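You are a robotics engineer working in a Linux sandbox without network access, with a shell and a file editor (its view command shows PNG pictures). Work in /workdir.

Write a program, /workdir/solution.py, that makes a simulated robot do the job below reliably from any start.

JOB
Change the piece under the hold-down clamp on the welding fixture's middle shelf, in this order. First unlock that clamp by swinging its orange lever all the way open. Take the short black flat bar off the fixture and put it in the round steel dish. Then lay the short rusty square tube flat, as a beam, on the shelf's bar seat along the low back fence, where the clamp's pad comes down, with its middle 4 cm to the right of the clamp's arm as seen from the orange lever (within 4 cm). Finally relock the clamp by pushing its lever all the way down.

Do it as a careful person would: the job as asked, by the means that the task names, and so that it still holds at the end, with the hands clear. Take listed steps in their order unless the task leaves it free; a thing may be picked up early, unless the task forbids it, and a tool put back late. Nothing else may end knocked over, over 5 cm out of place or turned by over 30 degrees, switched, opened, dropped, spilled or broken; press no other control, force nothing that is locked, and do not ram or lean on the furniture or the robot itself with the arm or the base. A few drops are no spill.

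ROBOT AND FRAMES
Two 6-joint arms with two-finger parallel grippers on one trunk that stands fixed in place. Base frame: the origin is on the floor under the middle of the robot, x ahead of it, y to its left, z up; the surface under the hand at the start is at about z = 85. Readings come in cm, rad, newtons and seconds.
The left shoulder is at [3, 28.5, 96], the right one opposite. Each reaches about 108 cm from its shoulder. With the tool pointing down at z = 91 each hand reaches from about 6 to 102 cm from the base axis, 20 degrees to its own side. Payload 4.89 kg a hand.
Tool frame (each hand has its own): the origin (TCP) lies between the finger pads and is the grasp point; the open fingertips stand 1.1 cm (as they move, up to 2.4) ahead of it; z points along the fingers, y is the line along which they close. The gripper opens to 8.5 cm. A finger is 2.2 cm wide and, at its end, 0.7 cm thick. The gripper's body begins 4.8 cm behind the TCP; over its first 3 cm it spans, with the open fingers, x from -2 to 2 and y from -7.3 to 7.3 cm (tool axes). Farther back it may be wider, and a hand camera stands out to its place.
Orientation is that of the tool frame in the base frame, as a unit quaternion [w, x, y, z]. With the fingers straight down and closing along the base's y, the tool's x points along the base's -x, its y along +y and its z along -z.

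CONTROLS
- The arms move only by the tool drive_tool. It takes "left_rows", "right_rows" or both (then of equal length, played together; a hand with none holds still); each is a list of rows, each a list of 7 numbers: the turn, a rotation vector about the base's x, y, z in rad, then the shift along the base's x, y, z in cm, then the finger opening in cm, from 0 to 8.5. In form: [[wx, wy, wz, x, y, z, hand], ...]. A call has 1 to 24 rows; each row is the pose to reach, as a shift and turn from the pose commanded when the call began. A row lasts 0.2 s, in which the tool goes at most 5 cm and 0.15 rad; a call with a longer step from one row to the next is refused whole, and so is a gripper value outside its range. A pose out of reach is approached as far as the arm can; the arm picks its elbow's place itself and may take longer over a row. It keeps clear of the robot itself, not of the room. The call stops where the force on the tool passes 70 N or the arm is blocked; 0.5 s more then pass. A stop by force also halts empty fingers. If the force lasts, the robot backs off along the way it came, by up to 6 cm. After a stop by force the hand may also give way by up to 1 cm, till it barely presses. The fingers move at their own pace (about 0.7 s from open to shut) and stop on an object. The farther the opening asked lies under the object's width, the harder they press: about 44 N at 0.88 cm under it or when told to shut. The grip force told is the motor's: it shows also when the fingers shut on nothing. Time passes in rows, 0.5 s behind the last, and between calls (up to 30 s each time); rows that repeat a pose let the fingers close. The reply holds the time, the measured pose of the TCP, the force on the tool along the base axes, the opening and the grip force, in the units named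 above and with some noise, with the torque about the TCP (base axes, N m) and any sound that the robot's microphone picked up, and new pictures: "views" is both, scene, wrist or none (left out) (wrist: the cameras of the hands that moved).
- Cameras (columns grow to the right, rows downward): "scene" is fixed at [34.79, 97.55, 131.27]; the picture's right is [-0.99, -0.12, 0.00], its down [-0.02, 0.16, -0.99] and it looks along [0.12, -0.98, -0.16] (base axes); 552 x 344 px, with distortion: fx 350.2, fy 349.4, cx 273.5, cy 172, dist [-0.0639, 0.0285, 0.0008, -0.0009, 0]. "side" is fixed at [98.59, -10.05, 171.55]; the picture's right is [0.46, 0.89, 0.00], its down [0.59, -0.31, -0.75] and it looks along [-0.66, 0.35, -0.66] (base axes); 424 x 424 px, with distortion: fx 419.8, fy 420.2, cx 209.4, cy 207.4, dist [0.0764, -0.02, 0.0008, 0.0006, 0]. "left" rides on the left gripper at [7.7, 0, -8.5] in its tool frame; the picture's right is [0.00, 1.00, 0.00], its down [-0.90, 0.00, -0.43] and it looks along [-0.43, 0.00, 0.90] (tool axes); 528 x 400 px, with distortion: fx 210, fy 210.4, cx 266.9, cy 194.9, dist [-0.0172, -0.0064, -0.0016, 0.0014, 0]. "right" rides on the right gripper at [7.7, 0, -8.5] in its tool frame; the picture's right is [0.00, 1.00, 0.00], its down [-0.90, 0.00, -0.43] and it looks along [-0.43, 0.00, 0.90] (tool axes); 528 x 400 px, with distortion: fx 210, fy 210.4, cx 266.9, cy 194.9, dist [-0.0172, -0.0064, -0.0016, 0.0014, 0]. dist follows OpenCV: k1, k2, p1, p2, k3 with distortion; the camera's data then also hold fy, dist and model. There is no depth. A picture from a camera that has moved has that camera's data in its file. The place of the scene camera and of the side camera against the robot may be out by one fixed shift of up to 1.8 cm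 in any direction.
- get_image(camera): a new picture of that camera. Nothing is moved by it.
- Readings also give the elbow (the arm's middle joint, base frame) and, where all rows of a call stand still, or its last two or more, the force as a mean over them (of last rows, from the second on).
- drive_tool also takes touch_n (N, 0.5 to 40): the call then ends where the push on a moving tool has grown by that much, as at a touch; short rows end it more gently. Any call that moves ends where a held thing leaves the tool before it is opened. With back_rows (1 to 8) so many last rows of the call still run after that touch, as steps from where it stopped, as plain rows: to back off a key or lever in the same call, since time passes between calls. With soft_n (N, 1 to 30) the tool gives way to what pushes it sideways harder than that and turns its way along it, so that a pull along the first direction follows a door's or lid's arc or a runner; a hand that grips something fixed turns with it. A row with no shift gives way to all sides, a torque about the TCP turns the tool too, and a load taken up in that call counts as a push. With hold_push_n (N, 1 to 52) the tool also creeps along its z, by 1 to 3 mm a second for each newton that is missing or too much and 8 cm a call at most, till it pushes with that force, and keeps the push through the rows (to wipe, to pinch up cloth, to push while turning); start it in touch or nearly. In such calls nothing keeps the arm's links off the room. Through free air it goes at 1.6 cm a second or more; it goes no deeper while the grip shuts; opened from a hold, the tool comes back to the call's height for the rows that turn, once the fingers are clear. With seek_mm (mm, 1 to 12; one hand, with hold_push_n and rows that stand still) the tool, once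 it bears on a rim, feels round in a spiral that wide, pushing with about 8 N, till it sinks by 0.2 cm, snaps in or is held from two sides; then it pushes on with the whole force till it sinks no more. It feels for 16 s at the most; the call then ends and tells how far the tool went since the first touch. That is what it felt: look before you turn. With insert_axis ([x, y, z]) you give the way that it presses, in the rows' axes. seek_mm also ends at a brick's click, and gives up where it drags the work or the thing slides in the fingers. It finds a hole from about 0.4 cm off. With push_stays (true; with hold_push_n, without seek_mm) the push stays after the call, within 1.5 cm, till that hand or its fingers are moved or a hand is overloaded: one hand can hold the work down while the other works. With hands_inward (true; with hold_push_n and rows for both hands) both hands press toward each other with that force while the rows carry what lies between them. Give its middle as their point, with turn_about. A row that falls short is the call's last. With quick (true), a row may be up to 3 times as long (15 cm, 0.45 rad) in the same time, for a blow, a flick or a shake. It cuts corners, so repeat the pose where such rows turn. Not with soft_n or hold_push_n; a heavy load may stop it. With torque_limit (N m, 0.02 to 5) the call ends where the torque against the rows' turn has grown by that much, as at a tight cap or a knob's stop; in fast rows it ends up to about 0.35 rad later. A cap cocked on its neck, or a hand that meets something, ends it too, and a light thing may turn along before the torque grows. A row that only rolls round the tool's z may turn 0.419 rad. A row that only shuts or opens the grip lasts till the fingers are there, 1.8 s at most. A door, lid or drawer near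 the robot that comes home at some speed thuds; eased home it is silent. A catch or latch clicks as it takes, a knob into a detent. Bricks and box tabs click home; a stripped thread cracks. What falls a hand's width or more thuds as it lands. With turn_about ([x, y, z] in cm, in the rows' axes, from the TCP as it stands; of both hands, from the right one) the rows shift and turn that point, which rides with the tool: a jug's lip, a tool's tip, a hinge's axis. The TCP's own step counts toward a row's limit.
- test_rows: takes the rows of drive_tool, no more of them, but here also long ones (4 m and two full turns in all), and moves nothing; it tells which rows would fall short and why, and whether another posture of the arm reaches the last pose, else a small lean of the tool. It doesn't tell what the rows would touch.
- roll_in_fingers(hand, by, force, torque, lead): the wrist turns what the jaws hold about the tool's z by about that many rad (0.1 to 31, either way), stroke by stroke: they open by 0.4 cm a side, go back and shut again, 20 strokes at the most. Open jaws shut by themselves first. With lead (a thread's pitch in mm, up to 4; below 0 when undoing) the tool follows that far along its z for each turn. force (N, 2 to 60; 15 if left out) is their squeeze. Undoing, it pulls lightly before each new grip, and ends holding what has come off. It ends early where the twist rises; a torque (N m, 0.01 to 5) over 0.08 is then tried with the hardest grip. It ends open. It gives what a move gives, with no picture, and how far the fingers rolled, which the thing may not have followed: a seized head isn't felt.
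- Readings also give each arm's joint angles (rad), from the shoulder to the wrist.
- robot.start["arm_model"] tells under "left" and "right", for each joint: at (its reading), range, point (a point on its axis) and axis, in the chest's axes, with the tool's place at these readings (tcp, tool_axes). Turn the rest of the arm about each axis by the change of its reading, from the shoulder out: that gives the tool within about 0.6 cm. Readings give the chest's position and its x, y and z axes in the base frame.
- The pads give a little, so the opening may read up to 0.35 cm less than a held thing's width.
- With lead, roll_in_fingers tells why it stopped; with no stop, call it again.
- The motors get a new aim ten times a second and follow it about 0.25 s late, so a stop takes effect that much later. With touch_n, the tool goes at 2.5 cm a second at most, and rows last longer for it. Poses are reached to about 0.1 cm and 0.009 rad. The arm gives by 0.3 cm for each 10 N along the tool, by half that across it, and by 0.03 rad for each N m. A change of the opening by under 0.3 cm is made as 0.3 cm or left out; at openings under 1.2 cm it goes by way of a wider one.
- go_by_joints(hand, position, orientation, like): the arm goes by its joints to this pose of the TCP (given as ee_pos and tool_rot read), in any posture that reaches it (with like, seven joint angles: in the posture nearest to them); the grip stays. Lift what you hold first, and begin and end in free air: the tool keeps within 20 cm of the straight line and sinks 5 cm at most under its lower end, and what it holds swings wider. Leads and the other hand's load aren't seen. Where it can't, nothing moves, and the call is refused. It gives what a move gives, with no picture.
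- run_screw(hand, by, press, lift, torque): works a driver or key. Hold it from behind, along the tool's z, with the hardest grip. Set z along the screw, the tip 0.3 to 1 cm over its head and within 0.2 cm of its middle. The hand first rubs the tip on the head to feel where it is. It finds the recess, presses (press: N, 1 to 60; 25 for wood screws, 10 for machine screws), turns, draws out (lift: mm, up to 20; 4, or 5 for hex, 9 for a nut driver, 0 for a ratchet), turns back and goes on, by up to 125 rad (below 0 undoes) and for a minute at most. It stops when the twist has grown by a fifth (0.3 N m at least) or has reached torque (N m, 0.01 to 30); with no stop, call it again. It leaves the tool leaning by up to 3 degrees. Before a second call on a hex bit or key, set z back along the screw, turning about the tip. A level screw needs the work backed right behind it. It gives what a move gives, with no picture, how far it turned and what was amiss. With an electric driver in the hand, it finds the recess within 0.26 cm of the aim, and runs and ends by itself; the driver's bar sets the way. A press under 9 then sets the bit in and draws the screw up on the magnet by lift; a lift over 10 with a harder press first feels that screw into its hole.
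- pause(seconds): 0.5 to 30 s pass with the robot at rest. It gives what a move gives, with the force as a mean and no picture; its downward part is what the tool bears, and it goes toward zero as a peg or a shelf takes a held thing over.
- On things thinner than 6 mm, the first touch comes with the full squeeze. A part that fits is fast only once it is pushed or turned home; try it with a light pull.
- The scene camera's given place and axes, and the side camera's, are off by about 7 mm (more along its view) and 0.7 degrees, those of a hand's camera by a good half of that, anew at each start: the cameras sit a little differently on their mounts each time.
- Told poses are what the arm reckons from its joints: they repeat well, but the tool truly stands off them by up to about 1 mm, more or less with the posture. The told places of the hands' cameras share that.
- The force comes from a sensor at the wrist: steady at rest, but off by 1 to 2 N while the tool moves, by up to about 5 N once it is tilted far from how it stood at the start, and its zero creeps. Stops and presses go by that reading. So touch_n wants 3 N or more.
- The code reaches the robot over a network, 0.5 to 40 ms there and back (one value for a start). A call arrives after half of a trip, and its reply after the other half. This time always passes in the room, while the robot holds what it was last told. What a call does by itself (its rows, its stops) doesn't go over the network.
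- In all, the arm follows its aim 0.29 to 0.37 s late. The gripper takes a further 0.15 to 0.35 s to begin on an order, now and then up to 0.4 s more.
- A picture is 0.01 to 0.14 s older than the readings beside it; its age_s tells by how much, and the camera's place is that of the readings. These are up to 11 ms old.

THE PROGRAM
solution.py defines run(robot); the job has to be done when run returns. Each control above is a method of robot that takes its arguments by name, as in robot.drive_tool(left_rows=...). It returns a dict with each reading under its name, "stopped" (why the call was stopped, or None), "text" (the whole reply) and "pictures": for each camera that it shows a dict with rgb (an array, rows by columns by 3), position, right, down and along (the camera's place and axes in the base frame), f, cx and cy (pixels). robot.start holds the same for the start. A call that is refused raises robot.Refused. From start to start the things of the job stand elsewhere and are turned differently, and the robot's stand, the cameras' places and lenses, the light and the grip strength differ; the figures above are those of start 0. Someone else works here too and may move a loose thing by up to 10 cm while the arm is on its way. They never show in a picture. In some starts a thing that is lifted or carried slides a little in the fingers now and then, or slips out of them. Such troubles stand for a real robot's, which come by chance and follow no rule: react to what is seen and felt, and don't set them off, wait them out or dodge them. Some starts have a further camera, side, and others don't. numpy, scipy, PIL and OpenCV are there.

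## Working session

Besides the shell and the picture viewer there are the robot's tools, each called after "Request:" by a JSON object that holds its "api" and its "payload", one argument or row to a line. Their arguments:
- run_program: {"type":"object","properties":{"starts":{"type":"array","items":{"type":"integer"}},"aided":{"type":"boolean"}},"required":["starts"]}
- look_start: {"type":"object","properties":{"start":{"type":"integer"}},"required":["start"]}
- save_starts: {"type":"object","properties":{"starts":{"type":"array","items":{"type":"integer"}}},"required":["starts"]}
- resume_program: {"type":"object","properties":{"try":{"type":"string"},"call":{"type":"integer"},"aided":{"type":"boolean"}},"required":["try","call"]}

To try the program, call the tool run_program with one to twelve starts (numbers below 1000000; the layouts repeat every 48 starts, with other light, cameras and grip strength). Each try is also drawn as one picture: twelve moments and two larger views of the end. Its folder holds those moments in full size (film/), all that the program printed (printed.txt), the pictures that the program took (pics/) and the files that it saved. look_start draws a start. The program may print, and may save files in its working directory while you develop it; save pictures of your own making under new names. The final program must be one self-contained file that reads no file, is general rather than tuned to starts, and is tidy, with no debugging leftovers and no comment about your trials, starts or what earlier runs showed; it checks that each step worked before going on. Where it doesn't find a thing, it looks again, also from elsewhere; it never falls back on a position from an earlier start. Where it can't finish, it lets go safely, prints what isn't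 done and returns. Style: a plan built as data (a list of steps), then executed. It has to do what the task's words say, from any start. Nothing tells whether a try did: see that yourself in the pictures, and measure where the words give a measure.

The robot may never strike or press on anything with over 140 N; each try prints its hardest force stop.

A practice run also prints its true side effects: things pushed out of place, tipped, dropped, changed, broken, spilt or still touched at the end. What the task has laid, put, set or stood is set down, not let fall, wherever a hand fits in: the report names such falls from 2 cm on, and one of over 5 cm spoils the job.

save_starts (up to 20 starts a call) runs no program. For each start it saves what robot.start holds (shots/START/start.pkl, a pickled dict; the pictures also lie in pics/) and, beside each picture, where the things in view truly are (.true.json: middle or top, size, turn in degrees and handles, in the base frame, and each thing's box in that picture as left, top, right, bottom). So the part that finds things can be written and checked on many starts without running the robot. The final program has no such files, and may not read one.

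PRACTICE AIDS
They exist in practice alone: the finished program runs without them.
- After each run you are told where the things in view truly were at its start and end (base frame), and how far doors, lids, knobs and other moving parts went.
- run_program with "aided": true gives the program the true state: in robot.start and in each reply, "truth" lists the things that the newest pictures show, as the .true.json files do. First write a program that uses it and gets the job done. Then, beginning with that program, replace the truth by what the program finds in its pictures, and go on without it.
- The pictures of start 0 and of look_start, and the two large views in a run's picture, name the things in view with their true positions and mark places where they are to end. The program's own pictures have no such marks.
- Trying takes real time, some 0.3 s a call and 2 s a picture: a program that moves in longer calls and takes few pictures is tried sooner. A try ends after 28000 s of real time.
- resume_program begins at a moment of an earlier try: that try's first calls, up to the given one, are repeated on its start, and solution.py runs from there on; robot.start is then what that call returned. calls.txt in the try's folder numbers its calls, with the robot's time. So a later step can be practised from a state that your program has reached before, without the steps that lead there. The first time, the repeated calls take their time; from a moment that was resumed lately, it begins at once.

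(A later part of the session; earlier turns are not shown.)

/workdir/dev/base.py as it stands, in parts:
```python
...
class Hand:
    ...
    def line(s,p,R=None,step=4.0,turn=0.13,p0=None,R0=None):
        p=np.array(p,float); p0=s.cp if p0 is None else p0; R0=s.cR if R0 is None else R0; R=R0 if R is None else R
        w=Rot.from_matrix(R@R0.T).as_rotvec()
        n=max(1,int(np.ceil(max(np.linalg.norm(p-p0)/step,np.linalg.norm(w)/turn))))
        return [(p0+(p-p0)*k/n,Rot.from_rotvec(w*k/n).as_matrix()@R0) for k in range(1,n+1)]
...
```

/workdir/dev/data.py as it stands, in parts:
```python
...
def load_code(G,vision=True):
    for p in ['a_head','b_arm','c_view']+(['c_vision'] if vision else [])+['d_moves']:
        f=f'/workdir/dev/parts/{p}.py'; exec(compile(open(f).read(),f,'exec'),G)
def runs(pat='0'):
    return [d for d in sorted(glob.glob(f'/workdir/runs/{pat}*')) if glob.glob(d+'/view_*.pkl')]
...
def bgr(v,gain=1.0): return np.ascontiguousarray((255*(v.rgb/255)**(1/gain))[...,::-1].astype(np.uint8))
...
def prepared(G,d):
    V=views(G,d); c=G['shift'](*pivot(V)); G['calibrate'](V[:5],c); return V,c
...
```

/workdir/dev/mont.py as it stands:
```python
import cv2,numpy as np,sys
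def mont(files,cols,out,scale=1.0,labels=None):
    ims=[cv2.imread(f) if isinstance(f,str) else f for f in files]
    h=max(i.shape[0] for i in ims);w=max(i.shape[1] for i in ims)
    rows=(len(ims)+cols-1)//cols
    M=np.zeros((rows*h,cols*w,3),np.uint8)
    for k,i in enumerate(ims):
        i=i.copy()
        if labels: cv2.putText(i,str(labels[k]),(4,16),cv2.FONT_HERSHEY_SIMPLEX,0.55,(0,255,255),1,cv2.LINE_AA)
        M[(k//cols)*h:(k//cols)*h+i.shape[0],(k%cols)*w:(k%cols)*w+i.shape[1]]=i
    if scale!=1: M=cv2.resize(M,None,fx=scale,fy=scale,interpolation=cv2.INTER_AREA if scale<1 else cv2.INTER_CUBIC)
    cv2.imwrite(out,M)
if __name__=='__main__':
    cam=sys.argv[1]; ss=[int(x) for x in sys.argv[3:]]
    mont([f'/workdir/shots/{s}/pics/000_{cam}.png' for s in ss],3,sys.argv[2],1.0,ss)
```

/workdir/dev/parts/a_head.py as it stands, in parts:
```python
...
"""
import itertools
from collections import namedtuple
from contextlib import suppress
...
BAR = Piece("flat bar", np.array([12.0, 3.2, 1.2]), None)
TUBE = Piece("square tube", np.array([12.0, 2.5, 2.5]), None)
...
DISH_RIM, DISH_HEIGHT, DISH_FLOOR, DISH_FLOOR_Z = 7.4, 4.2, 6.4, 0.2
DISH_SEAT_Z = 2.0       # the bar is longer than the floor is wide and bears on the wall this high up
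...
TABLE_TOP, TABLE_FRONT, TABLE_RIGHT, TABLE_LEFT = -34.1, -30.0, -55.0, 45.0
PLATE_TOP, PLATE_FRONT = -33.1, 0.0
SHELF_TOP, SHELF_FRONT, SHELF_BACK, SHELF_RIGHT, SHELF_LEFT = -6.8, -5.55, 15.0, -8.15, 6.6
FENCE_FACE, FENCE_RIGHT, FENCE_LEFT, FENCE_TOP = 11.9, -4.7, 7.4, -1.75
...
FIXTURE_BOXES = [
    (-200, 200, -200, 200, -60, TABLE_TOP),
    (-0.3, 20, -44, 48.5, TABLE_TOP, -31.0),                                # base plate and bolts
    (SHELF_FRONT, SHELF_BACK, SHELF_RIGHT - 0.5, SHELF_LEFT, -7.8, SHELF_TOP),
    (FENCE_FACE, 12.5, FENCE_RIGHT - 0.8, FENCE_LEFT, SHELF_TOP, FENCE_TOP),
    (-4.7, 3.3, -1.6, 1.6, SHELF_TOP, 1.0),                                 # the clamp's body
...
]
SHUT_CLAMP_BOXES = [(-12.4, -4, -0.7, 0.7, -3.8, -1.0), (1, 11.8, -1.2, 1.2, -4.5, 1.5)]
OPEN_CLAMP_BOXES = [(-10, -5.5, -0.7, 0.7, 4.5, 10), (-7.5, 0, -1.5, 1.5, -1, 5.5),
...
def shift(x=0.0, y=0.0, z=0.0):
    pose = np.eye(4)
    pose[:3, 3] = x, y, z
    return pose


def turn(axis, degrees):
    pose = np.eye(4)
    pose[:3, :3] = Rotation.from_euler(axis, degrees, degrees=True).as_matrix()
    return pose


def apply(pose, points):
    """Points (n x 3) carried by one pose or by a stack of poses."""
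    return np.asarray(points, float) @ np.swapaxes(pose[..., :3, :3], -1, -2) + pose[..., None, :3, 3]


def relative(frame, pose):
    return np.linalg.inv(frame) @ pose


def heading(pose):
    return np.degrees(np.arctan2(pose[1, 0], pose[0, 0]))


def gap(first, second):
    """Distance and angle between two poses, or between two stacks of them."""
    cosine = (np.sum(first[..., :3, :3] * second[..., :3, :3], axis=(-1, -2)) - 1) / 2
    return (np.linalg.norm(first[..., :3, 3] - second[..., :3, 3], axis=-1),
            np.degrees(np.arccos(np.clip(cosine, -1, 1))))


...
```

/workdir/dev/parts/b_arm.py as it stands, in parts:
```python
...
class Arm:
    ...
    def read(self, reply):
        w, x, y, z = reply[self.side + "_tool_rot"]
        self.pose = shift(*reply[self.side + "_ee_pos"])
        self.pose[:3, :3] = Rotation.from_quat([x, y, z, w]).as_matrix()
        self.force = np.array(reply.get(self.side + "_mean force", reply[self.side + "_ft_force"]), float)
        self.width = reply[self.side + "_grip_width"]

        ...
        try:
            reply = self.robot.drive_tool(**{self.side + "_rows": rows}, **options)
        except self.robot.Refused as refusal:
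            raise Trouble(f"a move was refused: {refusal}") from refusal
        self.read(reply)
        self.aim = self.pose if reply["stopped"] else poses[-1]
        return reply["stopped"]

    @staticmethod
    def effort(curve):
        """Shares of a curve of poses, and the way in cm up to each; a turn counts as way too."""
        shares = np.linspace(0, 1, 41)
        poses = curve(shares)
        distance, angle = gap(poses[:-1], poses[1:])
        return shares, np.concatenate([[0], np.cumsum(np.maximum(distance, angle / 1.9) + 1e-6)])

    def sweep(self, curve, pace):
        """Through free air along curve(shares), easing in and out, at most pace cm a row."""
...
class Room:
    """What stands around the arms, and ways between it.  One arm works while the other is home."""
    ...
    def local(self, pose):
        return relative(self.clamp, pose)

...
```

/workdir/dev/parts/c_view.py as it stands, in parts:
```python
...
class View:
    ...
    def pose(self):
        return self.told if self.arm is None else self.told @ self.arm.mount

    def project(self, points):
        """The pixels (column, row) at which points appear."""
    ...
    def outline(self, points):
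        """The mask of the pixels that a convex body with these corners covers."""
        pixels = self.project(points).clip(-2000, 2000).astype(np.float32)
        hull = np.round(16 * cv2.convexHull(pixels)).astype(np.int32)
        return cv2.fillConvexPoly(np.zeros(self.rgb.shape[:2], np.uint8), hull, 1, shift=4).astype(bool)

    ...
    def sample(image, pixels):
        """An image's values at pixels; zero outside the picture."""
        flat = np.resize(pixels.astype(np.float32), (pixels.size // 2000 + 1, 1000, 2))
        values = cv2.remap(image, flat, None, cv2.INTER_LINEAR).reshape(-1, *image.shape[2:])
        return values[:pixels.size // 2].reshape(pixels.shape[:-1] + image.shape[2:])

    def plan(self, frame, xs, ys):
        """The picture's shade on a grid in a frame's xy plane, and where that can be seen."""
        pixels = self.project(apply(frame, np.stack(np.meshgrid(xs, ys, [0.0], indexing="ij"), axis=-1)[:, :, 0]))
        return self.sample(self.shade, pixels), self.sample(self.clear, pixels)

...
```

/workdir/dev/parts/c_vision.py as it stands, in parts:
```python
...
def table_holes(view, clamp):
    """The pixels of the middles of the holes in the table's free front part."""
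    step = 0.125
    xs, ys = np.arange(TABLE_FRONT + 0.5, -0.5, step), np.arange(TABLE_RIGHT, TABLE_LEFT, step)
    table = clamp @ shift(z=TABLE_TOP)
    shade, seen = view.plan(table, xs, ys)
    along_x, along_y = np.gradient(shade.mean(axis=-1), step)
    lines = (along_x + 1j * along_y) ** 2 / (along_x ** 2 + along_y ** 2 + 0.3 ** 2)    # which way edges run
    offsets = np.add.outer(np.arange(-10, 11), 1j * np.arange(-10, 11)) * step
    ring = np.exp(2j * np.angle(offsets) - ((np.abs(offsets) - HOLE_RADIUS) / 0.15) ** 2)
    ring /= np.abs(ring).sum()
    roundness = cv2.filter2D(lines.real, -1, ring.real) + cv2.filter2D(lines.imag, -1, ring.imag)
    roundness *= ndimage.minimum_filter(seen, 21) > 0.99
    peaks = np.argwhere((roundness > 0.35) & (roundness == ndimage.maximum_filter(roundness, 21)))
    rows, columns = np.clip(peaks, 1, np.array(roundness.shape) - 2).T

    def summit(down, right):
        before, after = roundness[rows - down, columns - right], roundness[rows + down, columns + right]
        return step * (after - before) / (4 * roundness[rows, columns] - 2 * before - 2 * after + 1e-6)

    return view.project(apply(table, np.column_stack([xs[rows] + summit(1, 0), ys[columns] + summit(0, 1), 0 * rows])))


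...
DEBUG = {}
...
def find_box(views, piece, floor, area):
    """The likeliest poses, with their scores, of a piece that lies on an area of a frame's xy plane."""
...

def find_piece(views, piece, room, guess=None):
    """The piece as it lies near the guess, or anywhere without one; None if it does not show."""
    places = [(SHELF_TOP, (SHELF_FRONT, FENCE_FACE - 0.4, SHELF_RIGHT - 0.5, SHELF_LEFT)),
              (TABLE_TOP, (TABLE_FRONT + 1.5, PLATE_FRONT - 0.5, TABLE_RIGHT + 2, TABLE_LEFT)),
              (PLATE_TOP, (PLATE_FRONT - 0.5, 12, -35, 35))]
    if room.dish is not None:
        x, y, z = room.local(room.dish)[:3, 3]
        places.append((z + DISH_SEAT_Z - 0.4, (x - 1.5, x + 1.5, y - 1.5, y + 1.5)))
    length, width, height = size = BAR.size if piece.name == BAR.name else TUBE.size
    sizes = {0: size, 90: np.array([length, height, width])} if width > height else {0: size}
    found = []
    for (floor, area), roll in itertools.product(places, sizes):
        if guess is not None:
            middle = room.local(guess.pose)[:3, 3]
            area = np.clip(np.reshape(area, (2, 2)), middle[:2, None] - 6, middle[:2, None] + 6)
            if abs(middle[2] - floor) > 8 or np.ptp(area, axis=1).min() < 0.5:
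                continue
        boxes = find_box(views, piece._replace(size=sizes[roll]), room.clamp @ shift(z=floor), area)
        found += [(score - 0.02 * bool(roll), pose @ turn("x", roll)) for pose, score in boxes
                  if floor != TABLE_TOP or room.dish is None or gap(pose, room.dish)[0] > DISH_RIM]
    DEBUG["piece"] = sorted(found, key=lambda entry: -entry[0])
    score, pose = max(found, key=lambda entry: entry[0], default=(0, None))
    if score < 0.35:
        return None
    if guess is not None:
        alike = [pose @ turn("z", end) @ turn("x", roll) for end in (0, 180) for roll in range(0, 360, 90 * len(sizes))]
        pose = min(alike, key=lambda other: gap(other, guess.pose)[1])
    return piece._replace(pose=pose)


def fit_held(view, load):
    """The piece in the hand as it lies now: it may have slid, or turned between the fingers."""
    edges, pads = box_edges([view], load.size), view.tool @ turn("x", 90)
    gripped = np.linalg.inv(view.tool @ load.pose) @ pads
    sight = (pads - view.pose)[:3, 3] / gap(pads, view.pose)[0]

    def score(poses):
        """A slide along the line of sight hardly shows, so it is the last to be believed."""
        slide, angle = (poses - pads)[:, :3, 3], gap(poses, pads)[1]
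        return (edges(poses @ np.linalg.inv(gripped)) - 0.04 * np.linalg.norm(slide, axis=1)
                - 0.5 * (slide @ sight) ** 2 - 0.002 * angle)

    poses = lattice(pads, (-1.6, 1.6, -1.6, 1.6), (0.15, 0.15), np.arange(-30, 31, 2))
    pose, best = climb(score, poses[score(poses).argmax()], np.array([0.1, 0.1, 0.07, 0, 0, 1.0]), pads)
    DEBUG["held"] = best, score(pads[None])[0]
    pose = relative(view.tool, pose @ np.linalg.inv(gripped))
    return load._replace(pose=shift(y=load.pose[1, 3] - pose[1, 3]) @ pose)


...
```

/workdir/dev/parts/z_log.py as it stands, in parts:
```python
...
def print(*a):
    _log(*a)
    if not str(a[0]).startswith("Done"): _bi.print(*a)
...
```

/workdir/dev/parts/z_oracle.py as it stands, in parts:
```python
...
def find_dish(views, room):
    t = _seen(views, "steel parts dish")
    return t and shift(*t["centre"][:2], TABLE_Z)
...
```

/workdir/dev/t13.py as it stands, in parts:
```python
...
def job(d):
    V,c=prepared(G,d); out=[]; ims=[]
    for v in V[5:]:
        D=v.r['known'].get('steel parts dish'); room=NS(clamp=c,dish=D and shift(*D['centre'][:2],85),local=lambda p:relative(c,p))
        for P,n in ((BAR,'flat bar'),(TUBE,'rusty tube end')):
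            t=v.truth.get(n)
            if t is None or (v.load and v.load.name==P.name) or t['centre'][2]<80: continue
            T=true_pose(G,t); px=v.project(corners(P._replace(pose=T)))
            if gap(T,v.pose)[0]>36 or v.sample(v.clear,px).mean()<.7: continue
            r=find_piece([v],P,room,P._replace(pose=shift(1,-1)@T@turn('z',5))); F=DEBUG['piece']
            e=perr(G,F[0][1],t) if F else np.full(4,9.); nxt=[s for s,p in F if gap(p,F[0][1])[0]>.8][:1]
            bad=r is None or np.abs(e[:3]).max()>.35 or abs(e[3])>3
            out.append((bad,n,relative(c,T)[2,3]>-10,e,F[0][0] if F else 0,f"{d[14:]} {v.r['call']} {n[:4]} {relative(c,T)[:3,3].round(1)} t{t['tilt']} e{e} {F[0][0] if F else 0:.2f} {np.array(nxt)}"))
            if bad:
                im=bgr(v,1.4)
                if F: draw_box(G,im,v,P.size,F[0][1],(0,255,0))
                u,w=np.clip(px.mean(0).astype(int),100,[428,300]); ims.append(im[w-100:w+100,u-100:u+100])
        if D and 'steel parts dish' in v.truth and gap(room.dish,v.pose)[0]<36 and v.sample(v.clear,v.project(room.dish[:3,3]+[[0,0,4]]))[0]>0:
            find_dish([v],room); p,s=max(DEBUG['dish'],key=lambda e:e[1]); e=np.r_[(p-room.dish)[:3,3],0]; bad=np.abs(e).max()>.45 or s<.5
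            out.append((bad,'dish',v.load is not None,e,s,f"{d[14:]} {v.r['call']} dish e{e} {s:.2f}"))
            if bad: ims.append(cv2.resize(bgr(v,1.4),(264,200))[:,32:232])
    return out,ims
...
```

View /workdir/dev/m1.png

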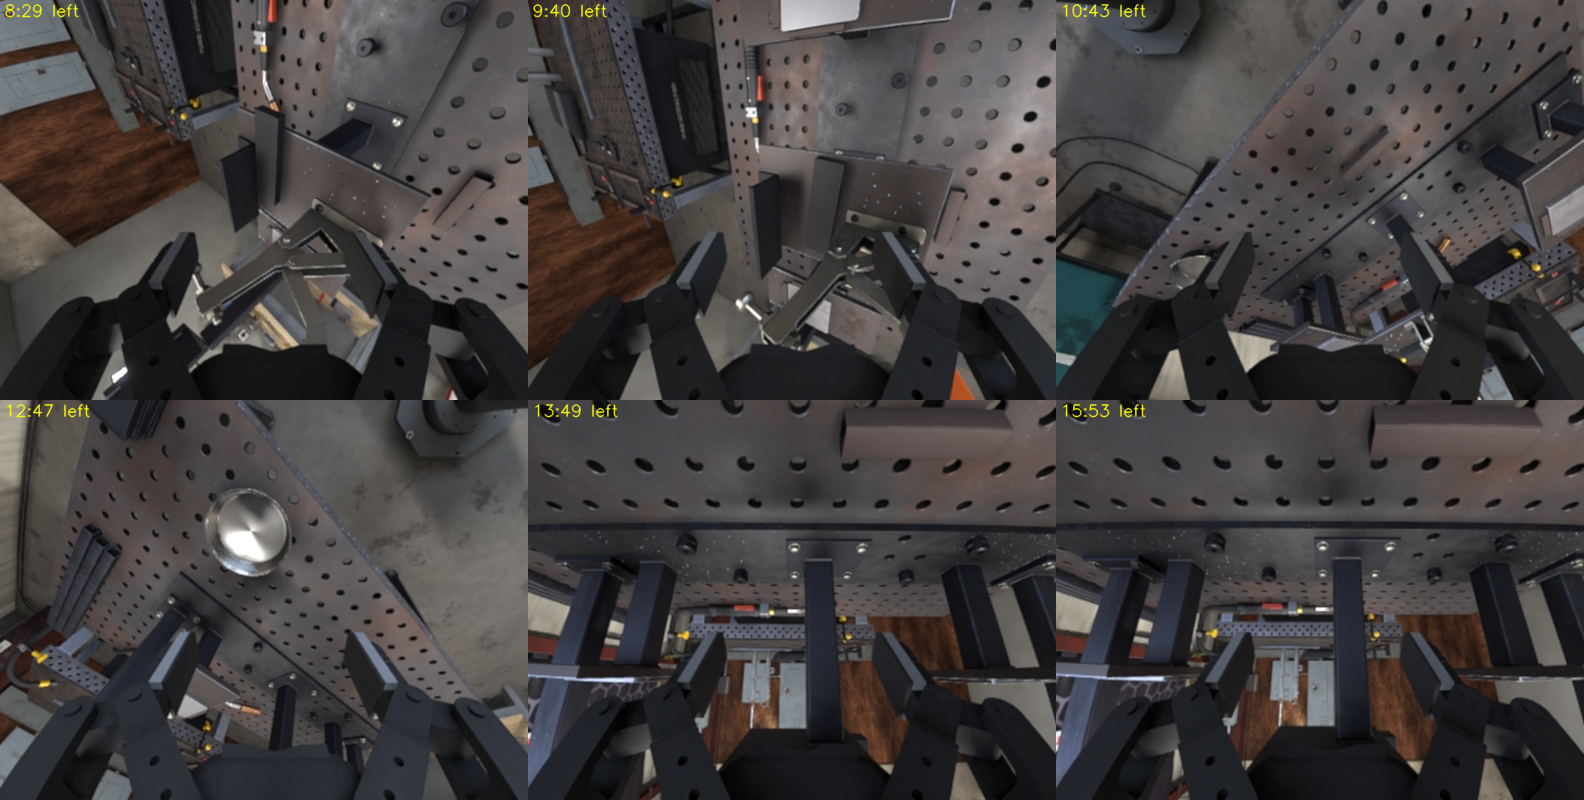

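```bash
cd /workdir; export OMP_NUM_THREADS=1 OPENBLAS_NUM_THREADS=1; cat > dev/t17.py <<'E'
import sys; sys.path.insert(0,'/workdir/dev')
from data import *
G={}; load_code(G); globals().update(G)
st=0.08
xs=np.arange(-6,26,st); ys=np.arange(52,-50,-st)
out=[]
for z in (PLATE_TOP,):
  stack=[]
  for d in runs('01[478]'):
    try: V,c=prepared(G,d)
    except Exception as e: print(d,e); continue
    for v in V:
        cam=relative(c,v.pose)[:3,3]
        pix=v.project(apply(c@shift(z=z),np.stack(np.meshgrid(xs[::-1],ys,[0.],indexing='ij'),-1)[:,:,0]))
        seen=v.sample(v.clear,pix)
        hid=np.zeros(v.clear.shape,bool)
        for b in FIXTURE_BOXES[2:]:
            P=apply(c,list(itertools.product(*np.reshape(b,(3,2)))))
            if ((P-v.pose[:3,3])@v.pose[:3,2]).min()>1: hid|=v.outline(P)
        seen=seen*(1-v.sample(hid.astype(np.float32),pix))
        P=apply(shift(z=z),np.stack(np.meshgrid(xs[::-1],ys,[0.],indexing='ij'),-1)[:,:,0])
        dist=np.linalg.norm(P-cam,axis=-1); w=(cam[2]-z)/dist/dist**2
        w=(w*1e3)**4*(seen>.99)*(((P@c[:3,:3].T+c[:3,3]-v.pose[:3,3])@v.pose[:3,2])>0.55*dist)
        rgb=v.sample(v.rgb,pix)
        if not stack: stack=[0,0]
        stack[0]=stack[0]+rgb*w[...,None]; stack[1]=stack[1]+w
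  im=stack[0]/(stack[1][...,None]+1e-12)
  im=np.ascontiguousarray((255*np.clip(im/160,0,1)**.8).astype(np.uint8)[...,::-1])
  for y in range(-50,51,5):
      u=int((52-y)/st); cv2.line(im,(u,0),(u,8),(0,255,255)); cv2.putText(im,str(y),(u-10,20),0,.4,(0,255,255))
  for x in range(-5,26,5):
      r=int((xs[-1]-x)/st); cv2.line(im,(0,r),(8,r),(0,255,255)); cv2.putText(im,str(x),(10,r+4),0,.4,(0,255,255))
  out.append(im)
cv2.imwrite('/workdir/dev/m1.png',np.vstack(out))
E
time python dev/t17.py
```

```text
real	0m36.261s
user	0m28.489s
sys	0m2.217s
```

View /workdir/dev/m1.png

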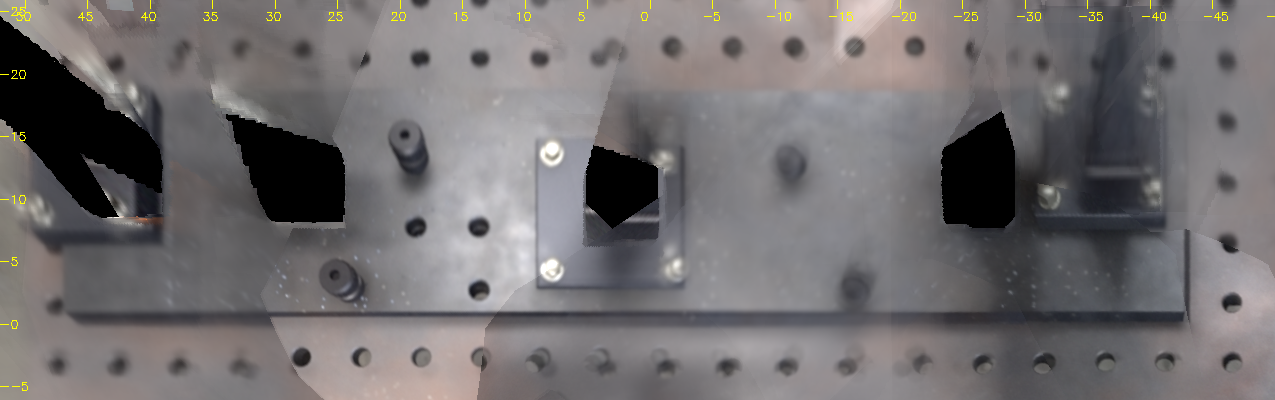

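```bash
cd /workdir; for d in runs/0*; do f=$d/log.txt; [ -f $f ] || f=$d/printed.txt; n=$(grep -c -i "left the tool\|slipped\|leaves\|has left" $f); echo -n "$(basename $d):$n "; done; echo; grep -h -A12 -i "stop:.*\(left the\|lost\|slip\)" runs/01*/log.txt | grep -i "stop:.*\(left the\|lost\|slip\)\|true " | cut -c1-250 | head -30
```

```text
004_start0:0 005_start0:0 006_start3:0 007_start3:0 008_start0:0 008_start3:0 009_start0:0 010_start0:0 010_start3:0 011_start13:0 011_start3:0 011_start32:0 011_start47:0 012_start11:0 012_start13:3 012_start29:6 012_start3:0 012_start47:6 012_start5:0 013_start3:0 014_start13:0 014_start18:0 014_start3:0 014_start5:0 016_start1:0 017_start1:0 018_start12:0 018_start2:0 018_start21:0 018_start40:0 018_start6:0 018_start9:0 
      [88] stop: stopped in row 13 (left hand): the held thing left the tool [] F [0.4, 0.1, 0.6]
    true flat bar (array([-18.7,  21.6, -33.5]), 155.0, 180)
      [37] stop: stopped in row 7 (left hand): the held thing left the tool [] F [0.5, -0.1, -0.2]
    feel True [37] left at [ 8.37 -8.34 -2.29] err [0. 0. 0.] F [ 0.52  0.34 -0.74] w 0.0
    true flat bar (array([ 8.4, -4.8, -6.2]), -90.0, 0)
      [85] stop: stopped in row 10 (left hand): the held thing left the tool ['heard: thud, thud, thud'] F [-0.1, 0.8, -0.8]
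    true square tube (array([ -23.3,  -15.3, -117.8]), -107.0, 0)
      [70] stop: stopped in row 6 (left hand): the held thing left the tool [] F [1.9, -0.8, -1.4]
    true square tube (array([-18.5, -11.2, -32.8]), 94.0, 0)
      [92] stop: stopped in row 10 (left hand): the held thing left the tool [] F [2.2, -1.0, -0.7]
    true square tube (array([-23.7, -19.4, -32.8]), 102.0, 90)
```

```bash
cd /workdir; export OMP_NUM_THREADS=1 OPENBLAS_NUM_THREADS=1; cp -r dev/parts dev/parts_v1; python - <<'E'
import re
def sub(f,a,b,n=1):
    p='/workdir/dev/parts/'+f+'.py'; s=open(p).read(); assert s.count(a)>=1,(f,a); open(p,'w').write(s.replace(a,b,n))
sub('a_head','import itertools\n','import copy\nimport itertools\n')
sub('a_head','PLATE_TOP, PLATE_FRONT = -33.1, 0.0','PLATE_TOP, PLATE_FRONT = -33.1, 0.9')
sub('a_head','''    (-0.3, 20, -44, 48.5, TABLE_TOP, -31.0),                                # base plate and bolts
''','''    (PLATE_FRONT - 0.2, 19, -43.3, 47.3, TABLE_TOP, PLATE_TOP),
    *((x - 1.4, x + 1.4, y - 1.4, y + 1.4, PLATE_TOP, -30.3)                # pins in the base plate
      for x, y in ((2.7, -16.3), (12.7, -11.3), (2.7, 23.7), (12.7, 18.7))),
    (2.7, 15, -3, 9.3, PLATE_TOP, -31.3),                                   # flanges on it
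    (7, 20, -42, -30, PLATE_TOP, -31), (6.5, 20, 38.5, 50, PLATE_TOP, -31),
''')
sub('a_head','''SHUT_CLAMP_BOXES =''','''# What would pass for a piece's edge, or hide a piece, on the table and the base plate.
CLUTTER_BOXES = FIXTURE_BOXES[2:] + [(PLATE_FRONT - 0.3, PLATE_FRONT + 0.3, -43, 47, TABLE_TOP, PLATE_TOP),
                                     (TABLE_FRONT - 3, TABLE_FRONT + 0.3, -70, 60, TABLE_TOP - 1, TABLE_TOP)]
SHUT_CLAMP_BOXES =''')
sub('c_view','''    @staticmethod
    def sample(''','''    def without(self, frame, boxes):
        """This view with the pixels left out that boxes in a frame cover."""
        view, camera = copy.copy(self), self.pose
        for box in boxes:
            points = apply(frame, list(itertools.product(*(np.linspace(*span, 9) for span in np.reshape(box, (3, 2))))))
            ahead = (points - camera[:3, 3]) @ camera[:3, 2] > 0.4 * np.linalg.norm(points - camera[:3, 3], axis=1)
            if ahead.any():
                view.clear = view.clear * ~self.outline(points[ahead])
        return view

    @staticmethod
    def sample(''')
E
cat > dev/t18.py <<'E'
import sys; sys.path.insert(0,'/workdir/dev')
from data import *
G={}; load_code(G); globals().update(G)
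V,c=prepared(G,'/workdir/runs/018_start40')
ims=[]
for i in (3,8,10,12,13,17):
    v=V[i].without(c,CLUTTER_BOXES); im=bgr(v,1.3); im[v.clear==0]=im[v.clear==0]//2+np.uint8([0,0,60]); ims.append(im)
mont(ims,3,'/workdir/dev/m1.png',1.0,['']*6)
E
python dev/t18.py
```

```text
(no output)
```

View /workdir/dev/m1.png

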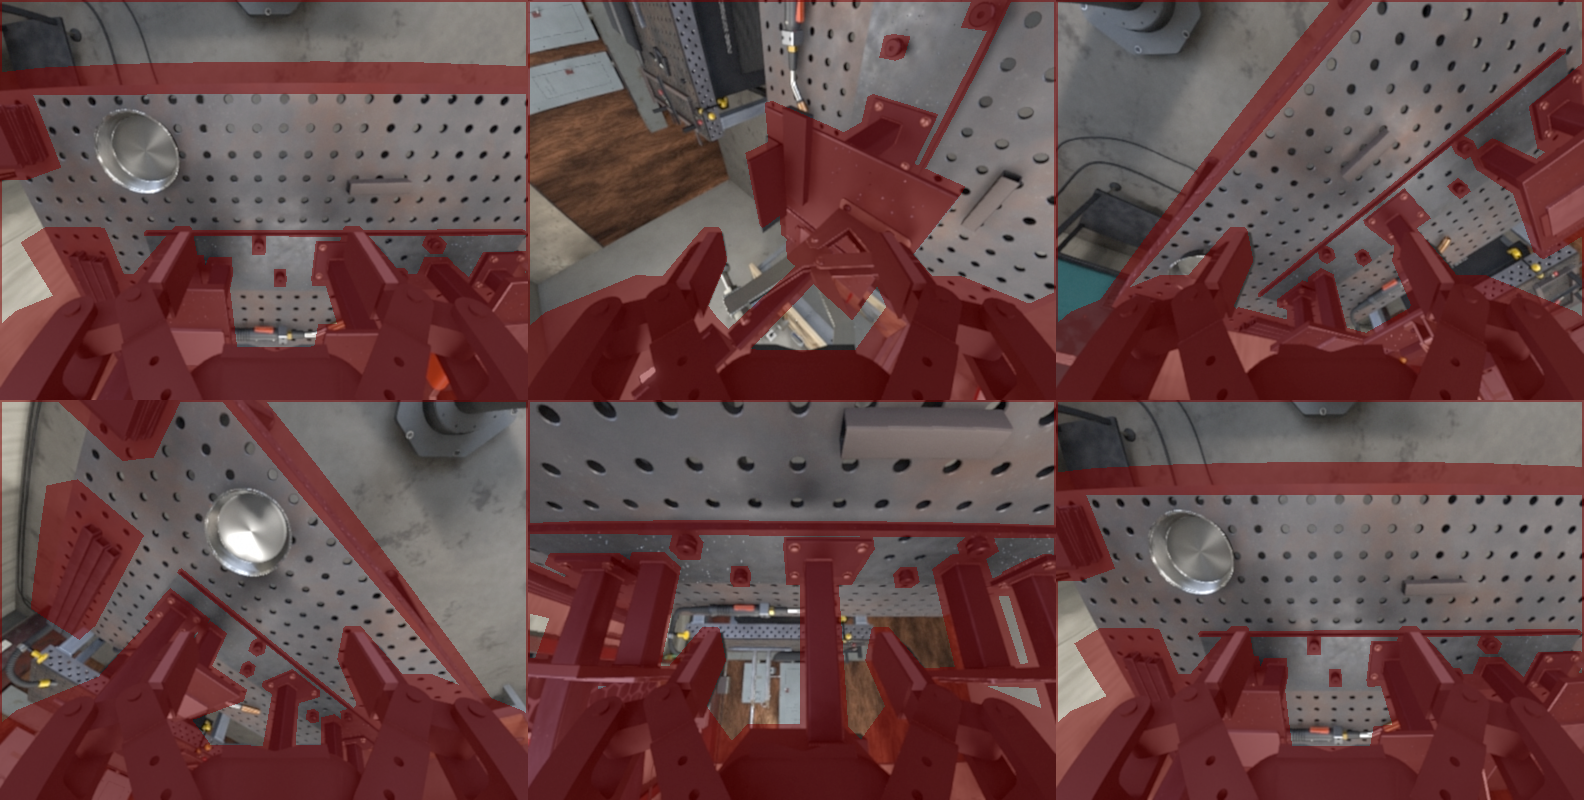

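```bash
cd /workdir; export OMP_NUM_THREADS=1 OPENBLAS_NUM_THREADS=1; cat > dev/t19.py <<'E'
import sys; sys.path.insert(0,'/workdir/dev')
from data import *
G={}; load_code(G); globals().update(G)
for d in runs('018'):
    V,c=prepared(G,d)
    xs=np.arange(-36,-28.7,.05); ys=np.arange(-25,10,.2); o=[]
    for v in V[2:5]:
        sh,seen=v.plan(c@shift(z=TABLE_TOP),xs,ys); g=np.abs(np.gradient((sh.mean(-1)*seen).sum(1)/(seen.sum(1)+1e-6))); o.append(xs[g.argmax()])
    xs=np.arange(-1,3,.05); ys=np.r_[np.arange(-13,-4,.2),np.arange(10,20,.2)]; p=[]
    for v in V[2:7]:
        sh,seen=v.plan(c@shift(z=PLATE_TOP),xs,ys); g=np.gradient((sh.mean(-1)*seen).sum(1)/(seen.sum(1)+1e-6)); cam=relative(c,v.pose)[:3,3]
        p.append((round(xs[g.argmax()],2),round(xs[g.argmin()],2),round((1-cam[0])/(cam[2]+33),2)))
    print(d[-8:],np.array(o),np.array(p).tolist())
E
python dev/t19.py
```

```text
_start12 [-30.8  -29.85 -30.8 ] [[1.1, 0.1, 0.97], [1.1, 0.3, 0.72], [1.05, 0.05, 0.97], [1.05, 0.7, 0.33], [1.05, 1.95, 0.18]]
8_start2 [-30.95 -29.95 -30.95] [[0.95, 0.05, 1.0], [0.9, 0.25, 0.72], [0.95, -0.05, 0.99], [0.95, 0.55, 0.33], [0.95, -0.2, 0.19]]
_start21 [-31.05 -32.95 -31.75] [[0.95, 0.05, 1.0], [0.95, 0.25, 0.73], [1.0, 0.25, 0.65], [0.95, 0.55, 0.35], [1.0, 0.2, 0.2]]
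_start40 [-31.   -29.9  -30.95] [[0.95, 0.1, 0.99], [0.9, 0.25, 0.72], [1.15, 0.15, 0.98], [1.0, 0.5, 0.49], [1.05, 0.35, 0.2]]
8_start6 [-31.05 -30.05 -33.45] [[0.85, -0.15, 0.99], [0.9, 0.05, 0.73], [0.95, -0.6, 1.47], [0.85, 0.45, 0.34], [1.0, 0.6, 0.21]]
8_start9 [-30.95 -29.85 -31.15] [[1.1, 0.15, 0.98], [1.0, 0.25, 0.73], [1.05, 0.0, 1.0], [1.0, 0.6, 0.36], [1.05, -0.6, 0.22]]
```

```bash
cd /workdir; export OMP_NUM_THREADS=1 OPENBLAS_NUM_THREADS=1; cat > dev/ed.py <<'E'
def sub(f,a,b,n=1):
    p='/workdir/dev/parts/'+f+'.py'; s=open(p).read(); assert s.count(a)>=1,(f,a); open(p,'w').write(s.replace(a,b,n))
def cut(f,a,b,new):
    """replace from the start of a up to (not including) b"""
    p='/workdir/dev/parts/'+f+'.py'; s=open(p).read(); i=s.index(a); j=s.index(b,i+1) if b else len(s); open(p,'w').write(s[:i]+new+s[j:])
E
python - <<'E'
import sys; sys.path.insert(0,'/workdir/dev')
from ed import *
sub('a_head','PLATE_TOP, PLATE_FRONT = -33.1, 0.9','PLATE_TOP, PLATE_FRONT = -33.1, 1.0')
sub('a_head','(TABLE_FRONT - 3, TABLE_FRONT + 0.3, -70, 60,','(TABLE_FRONT - 1.3, TABLE_FRONT + 0.3, -70, 60,')
sub('c_vision','xs, ys = np.arange(TABLE_FRONT + 0.5, -0.5, step)','xs, ys = np.arange(TABLE_FRONT + 0.5, PLATE_FRONT - 1.5, step)')
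cut('c_vision','def find_piece(','def fit_held(','''def places(room):
    """Where a piece may lie: the height of its underside and the area of its middle, in the clamp's frame."""
    found = [(SHELF_TOP, (SHELF_FRONT, FENCE_FACE - 0.4, SHELF_RIGHT - 0.5, SHELF_LEFT)),
             (TABLE_TOP, (TABLE_FRONT + 1.0, PLATE_FRONT - 0.5, TABLE_RIGHT + 2, TABLE_LEFT)),
             (PLATE_TOP, (PLATE_FRONT - 2.5, 17, -30, 30))]
    if room.dish is not None:
        x, y, z = room.local(room.dish)[:3, 3]
        found.append((z + DISH_SEAT_Z - 0.4, (x - 1.5, x + 1.5, y - 1.5, y + 1.5)))
    return found


def sightings(views, piece, room, near=None, reach=np.inf):
    """Where the piece may lie, within reach of a point in the clamp's frame: (score, pose), the best first."""
    length, width, height = piece.size
    sizes = {0: piece.size, 90: np.array([length, height, width])} if width > height else {0: piece.size}
    low_views = [view.without(room.clamp, CLUTTER_BOXES) for view in views]
    found = []
    for (floor, area), roll in itertools.product(places(room), sizes):
        if near is not None:
            area = np.clip(np.reshape(area, (2, 2)), near[:2, None] - reach, near[:2, None] + reach)
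            if abs(near[2] - floor) > 8 or np.ptp(area, axis=1).min() < 0.5:
                continue
        boxes = find_box(views if floor == SHELF_TOP else low_views, piece._replace(size=sizes[roll]),
                         room.clamp @ shift(z=floor), area)
        found += [(score - 0.02 * bool(roll), pose @ turn("x", roll)) for pose, score in boxes
                  if floor != TABLE_TOP or room.dish is None or gap(pose, room.dish)[0] > DISH_RIM]
    DEBUG["piece"] = found = sorted(found, key=lambda entry: -entry[0])
    return found


def find_piece(views, piece, room, reach=None):
    """The piece as it lies now, within reach of where it was or anywhere; None if it does not show."""
    near = None if reach is None else room.local(piece.pose)[:3, 3]
    found = sightings(views, piece, room, near, reach)
    if not found or found[0][0] < 0.35:
        return None
    pose = found[0][1]
    if reach is not None:
        rolls = range(0, 360, 180 if piece.size[1] > piece.size[2] else 90)
        alike = [pose @ turn("z", end) @ turn("x", roll) for end in (0, 180) for roll in rolls]
        pose = min(alike, key=lambda other: gap(other, piece.pose)[1])
    return piece._replace(pose=pose)


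''')
E
cat > dev/t20.py <<'E'
"""best false scores per place over stored views"""
import sys; sys.path.insert(0,'/workdir/dev')
from data import *
from multiprocessing import Pool
G={}; load_code(G); globals().update(G)
N={BAR.name:'flat bar',TUBE.name:'rusty tube end'}
def job(a):
    d,sets=a; V,c=prepared(G,d); room=Room([]); room.clamp=c; out=[]
    for idx in sets:
        vs=[V[i] for i in idx if i<len(V)]
        if not vs: continue
        K=vs[-1].r['known']; room.dish=shift(*K['steel parts dish']['centre'][:2],85)
        for P in (BAR,TUBE):
            F=sightings(vs,P,room); T=np.array(K[N[P.name]]['centre'])
            tr=[s for s,p in F if np.linalg.norm(p[:3,3]-T)<1]
            fa=[(round(s,2),np.round(relative(c,p)[:3,3]).astype(int).tolist(),round(heading(p))) for s,p in F if np.linalg.norm(p[:2,3]-T[:2])>6 and s>.29][:2]
            out.append(f"{d[-7:]} {idx} {P.name[:4]} true {tr[:1] and round(tr[0],2)} false {fa}")
    return '\n'.join(out).replace('np.float64','')
J=[('/workdir/runs/018_start40',[(2,3,4),(13,),(15,),(13,14),(5,6)])]+[(d,[(2,3,4),(5,6)]) for d in runs('018') if '40' not in d[-2:]]
with Pool(2) as p:
    for r in p.imap(job,J): print(r,flush=True)
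E
time python dev/t20.py
```

```text
start40 (2, 3, 4) flat true [] false [((0.3), [6, -29, -32], 4), ((0.3), [6, -28, -32], 13)]
start40 (2, 3, 4) squa true 0.47 false [((0.31), [-6, -9, -6], 3)]
start40 (13,) flat true [] false []
start40 (13,) squa true 0.4 false []
start40 (15,) flat true [] false []
start40 (15,) squa true 0.41 false [((0.3), [19, -20, -32], 176)]
start40 (13, 14) flat true [] false []
start40 (13, 14) squa true 0.39 false [((0.31), [20, -1, -32], 131), ((0.3), [19, -2, -32], 145)]
start40 (5, 6) flat true 0.41 false []
start40 (5, 6) squa true 0.38 false []
start12 (2, 3, 4) flat true [] false [((0.3), [8, -31, -32], 106), ((0.29), [-5, 9, -6], 100)]
start12 (2, 3, 4) squa true 0.52 false []
start12 (5, 6) flat true 0.43 false []
start12 (5, 6) squa true 0.56 false []
_start2 (2, 3, 4) flat true [] false []
_start2 (2, 3, 4) squa true 0.56 false []
_start2 (5, 6) flat true 0.41 false [((0.3), [6, -23, -32], 164), ((0.29), [6, -23, -32], 177)]
_start2 (5, 6) squa true 0.51 false [((0.31), [-6, 30, -33], 5), ((0.3), [-6, 30, -33], 2)]
start21 (2, 3, 4) flat true [] false [((0.32), [3, 4, -32], 94)]
start21 (2, 3, 4) squa true 0.52 false []
start21 (5, 6) flat true 0.43 false []
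start21 (5, 6) squa true 0.35 false [((0.29), [18, -6, -32], 110)]
_start6 (2, 3, 4) flat true [] false [((0.33), [-4, -7, -6], 93), ((0.31), [1, 8, -32], 94)]
_start6 (2, 3, 4) squa true 0.47 false [((0.3), [-16, -55, -33], 63)]
_start6 (5, 6) flat true 0.43 false []
_start6 (5, 6) squa true 0.51 false [((0.29), [18, -7, -32], 109)]
_start9 (2, 3, 4) flat true [] false [((0.3), [-1, -7, -32], 90), ((0.3), [-1, 9, -32], 87)]
_start9 (2, 3, 4) squa true 0.51 false []
_start9 (5, 6) flat true 0.42 false []
_start9 (5, 6) squa true 0.44 false [((0.31), [-1, 34, -33], 99), ((0.31), [-1, 31, -33], 101)]
real	2m42.266s
user	3m53.860s
sys	0m25.606s
```

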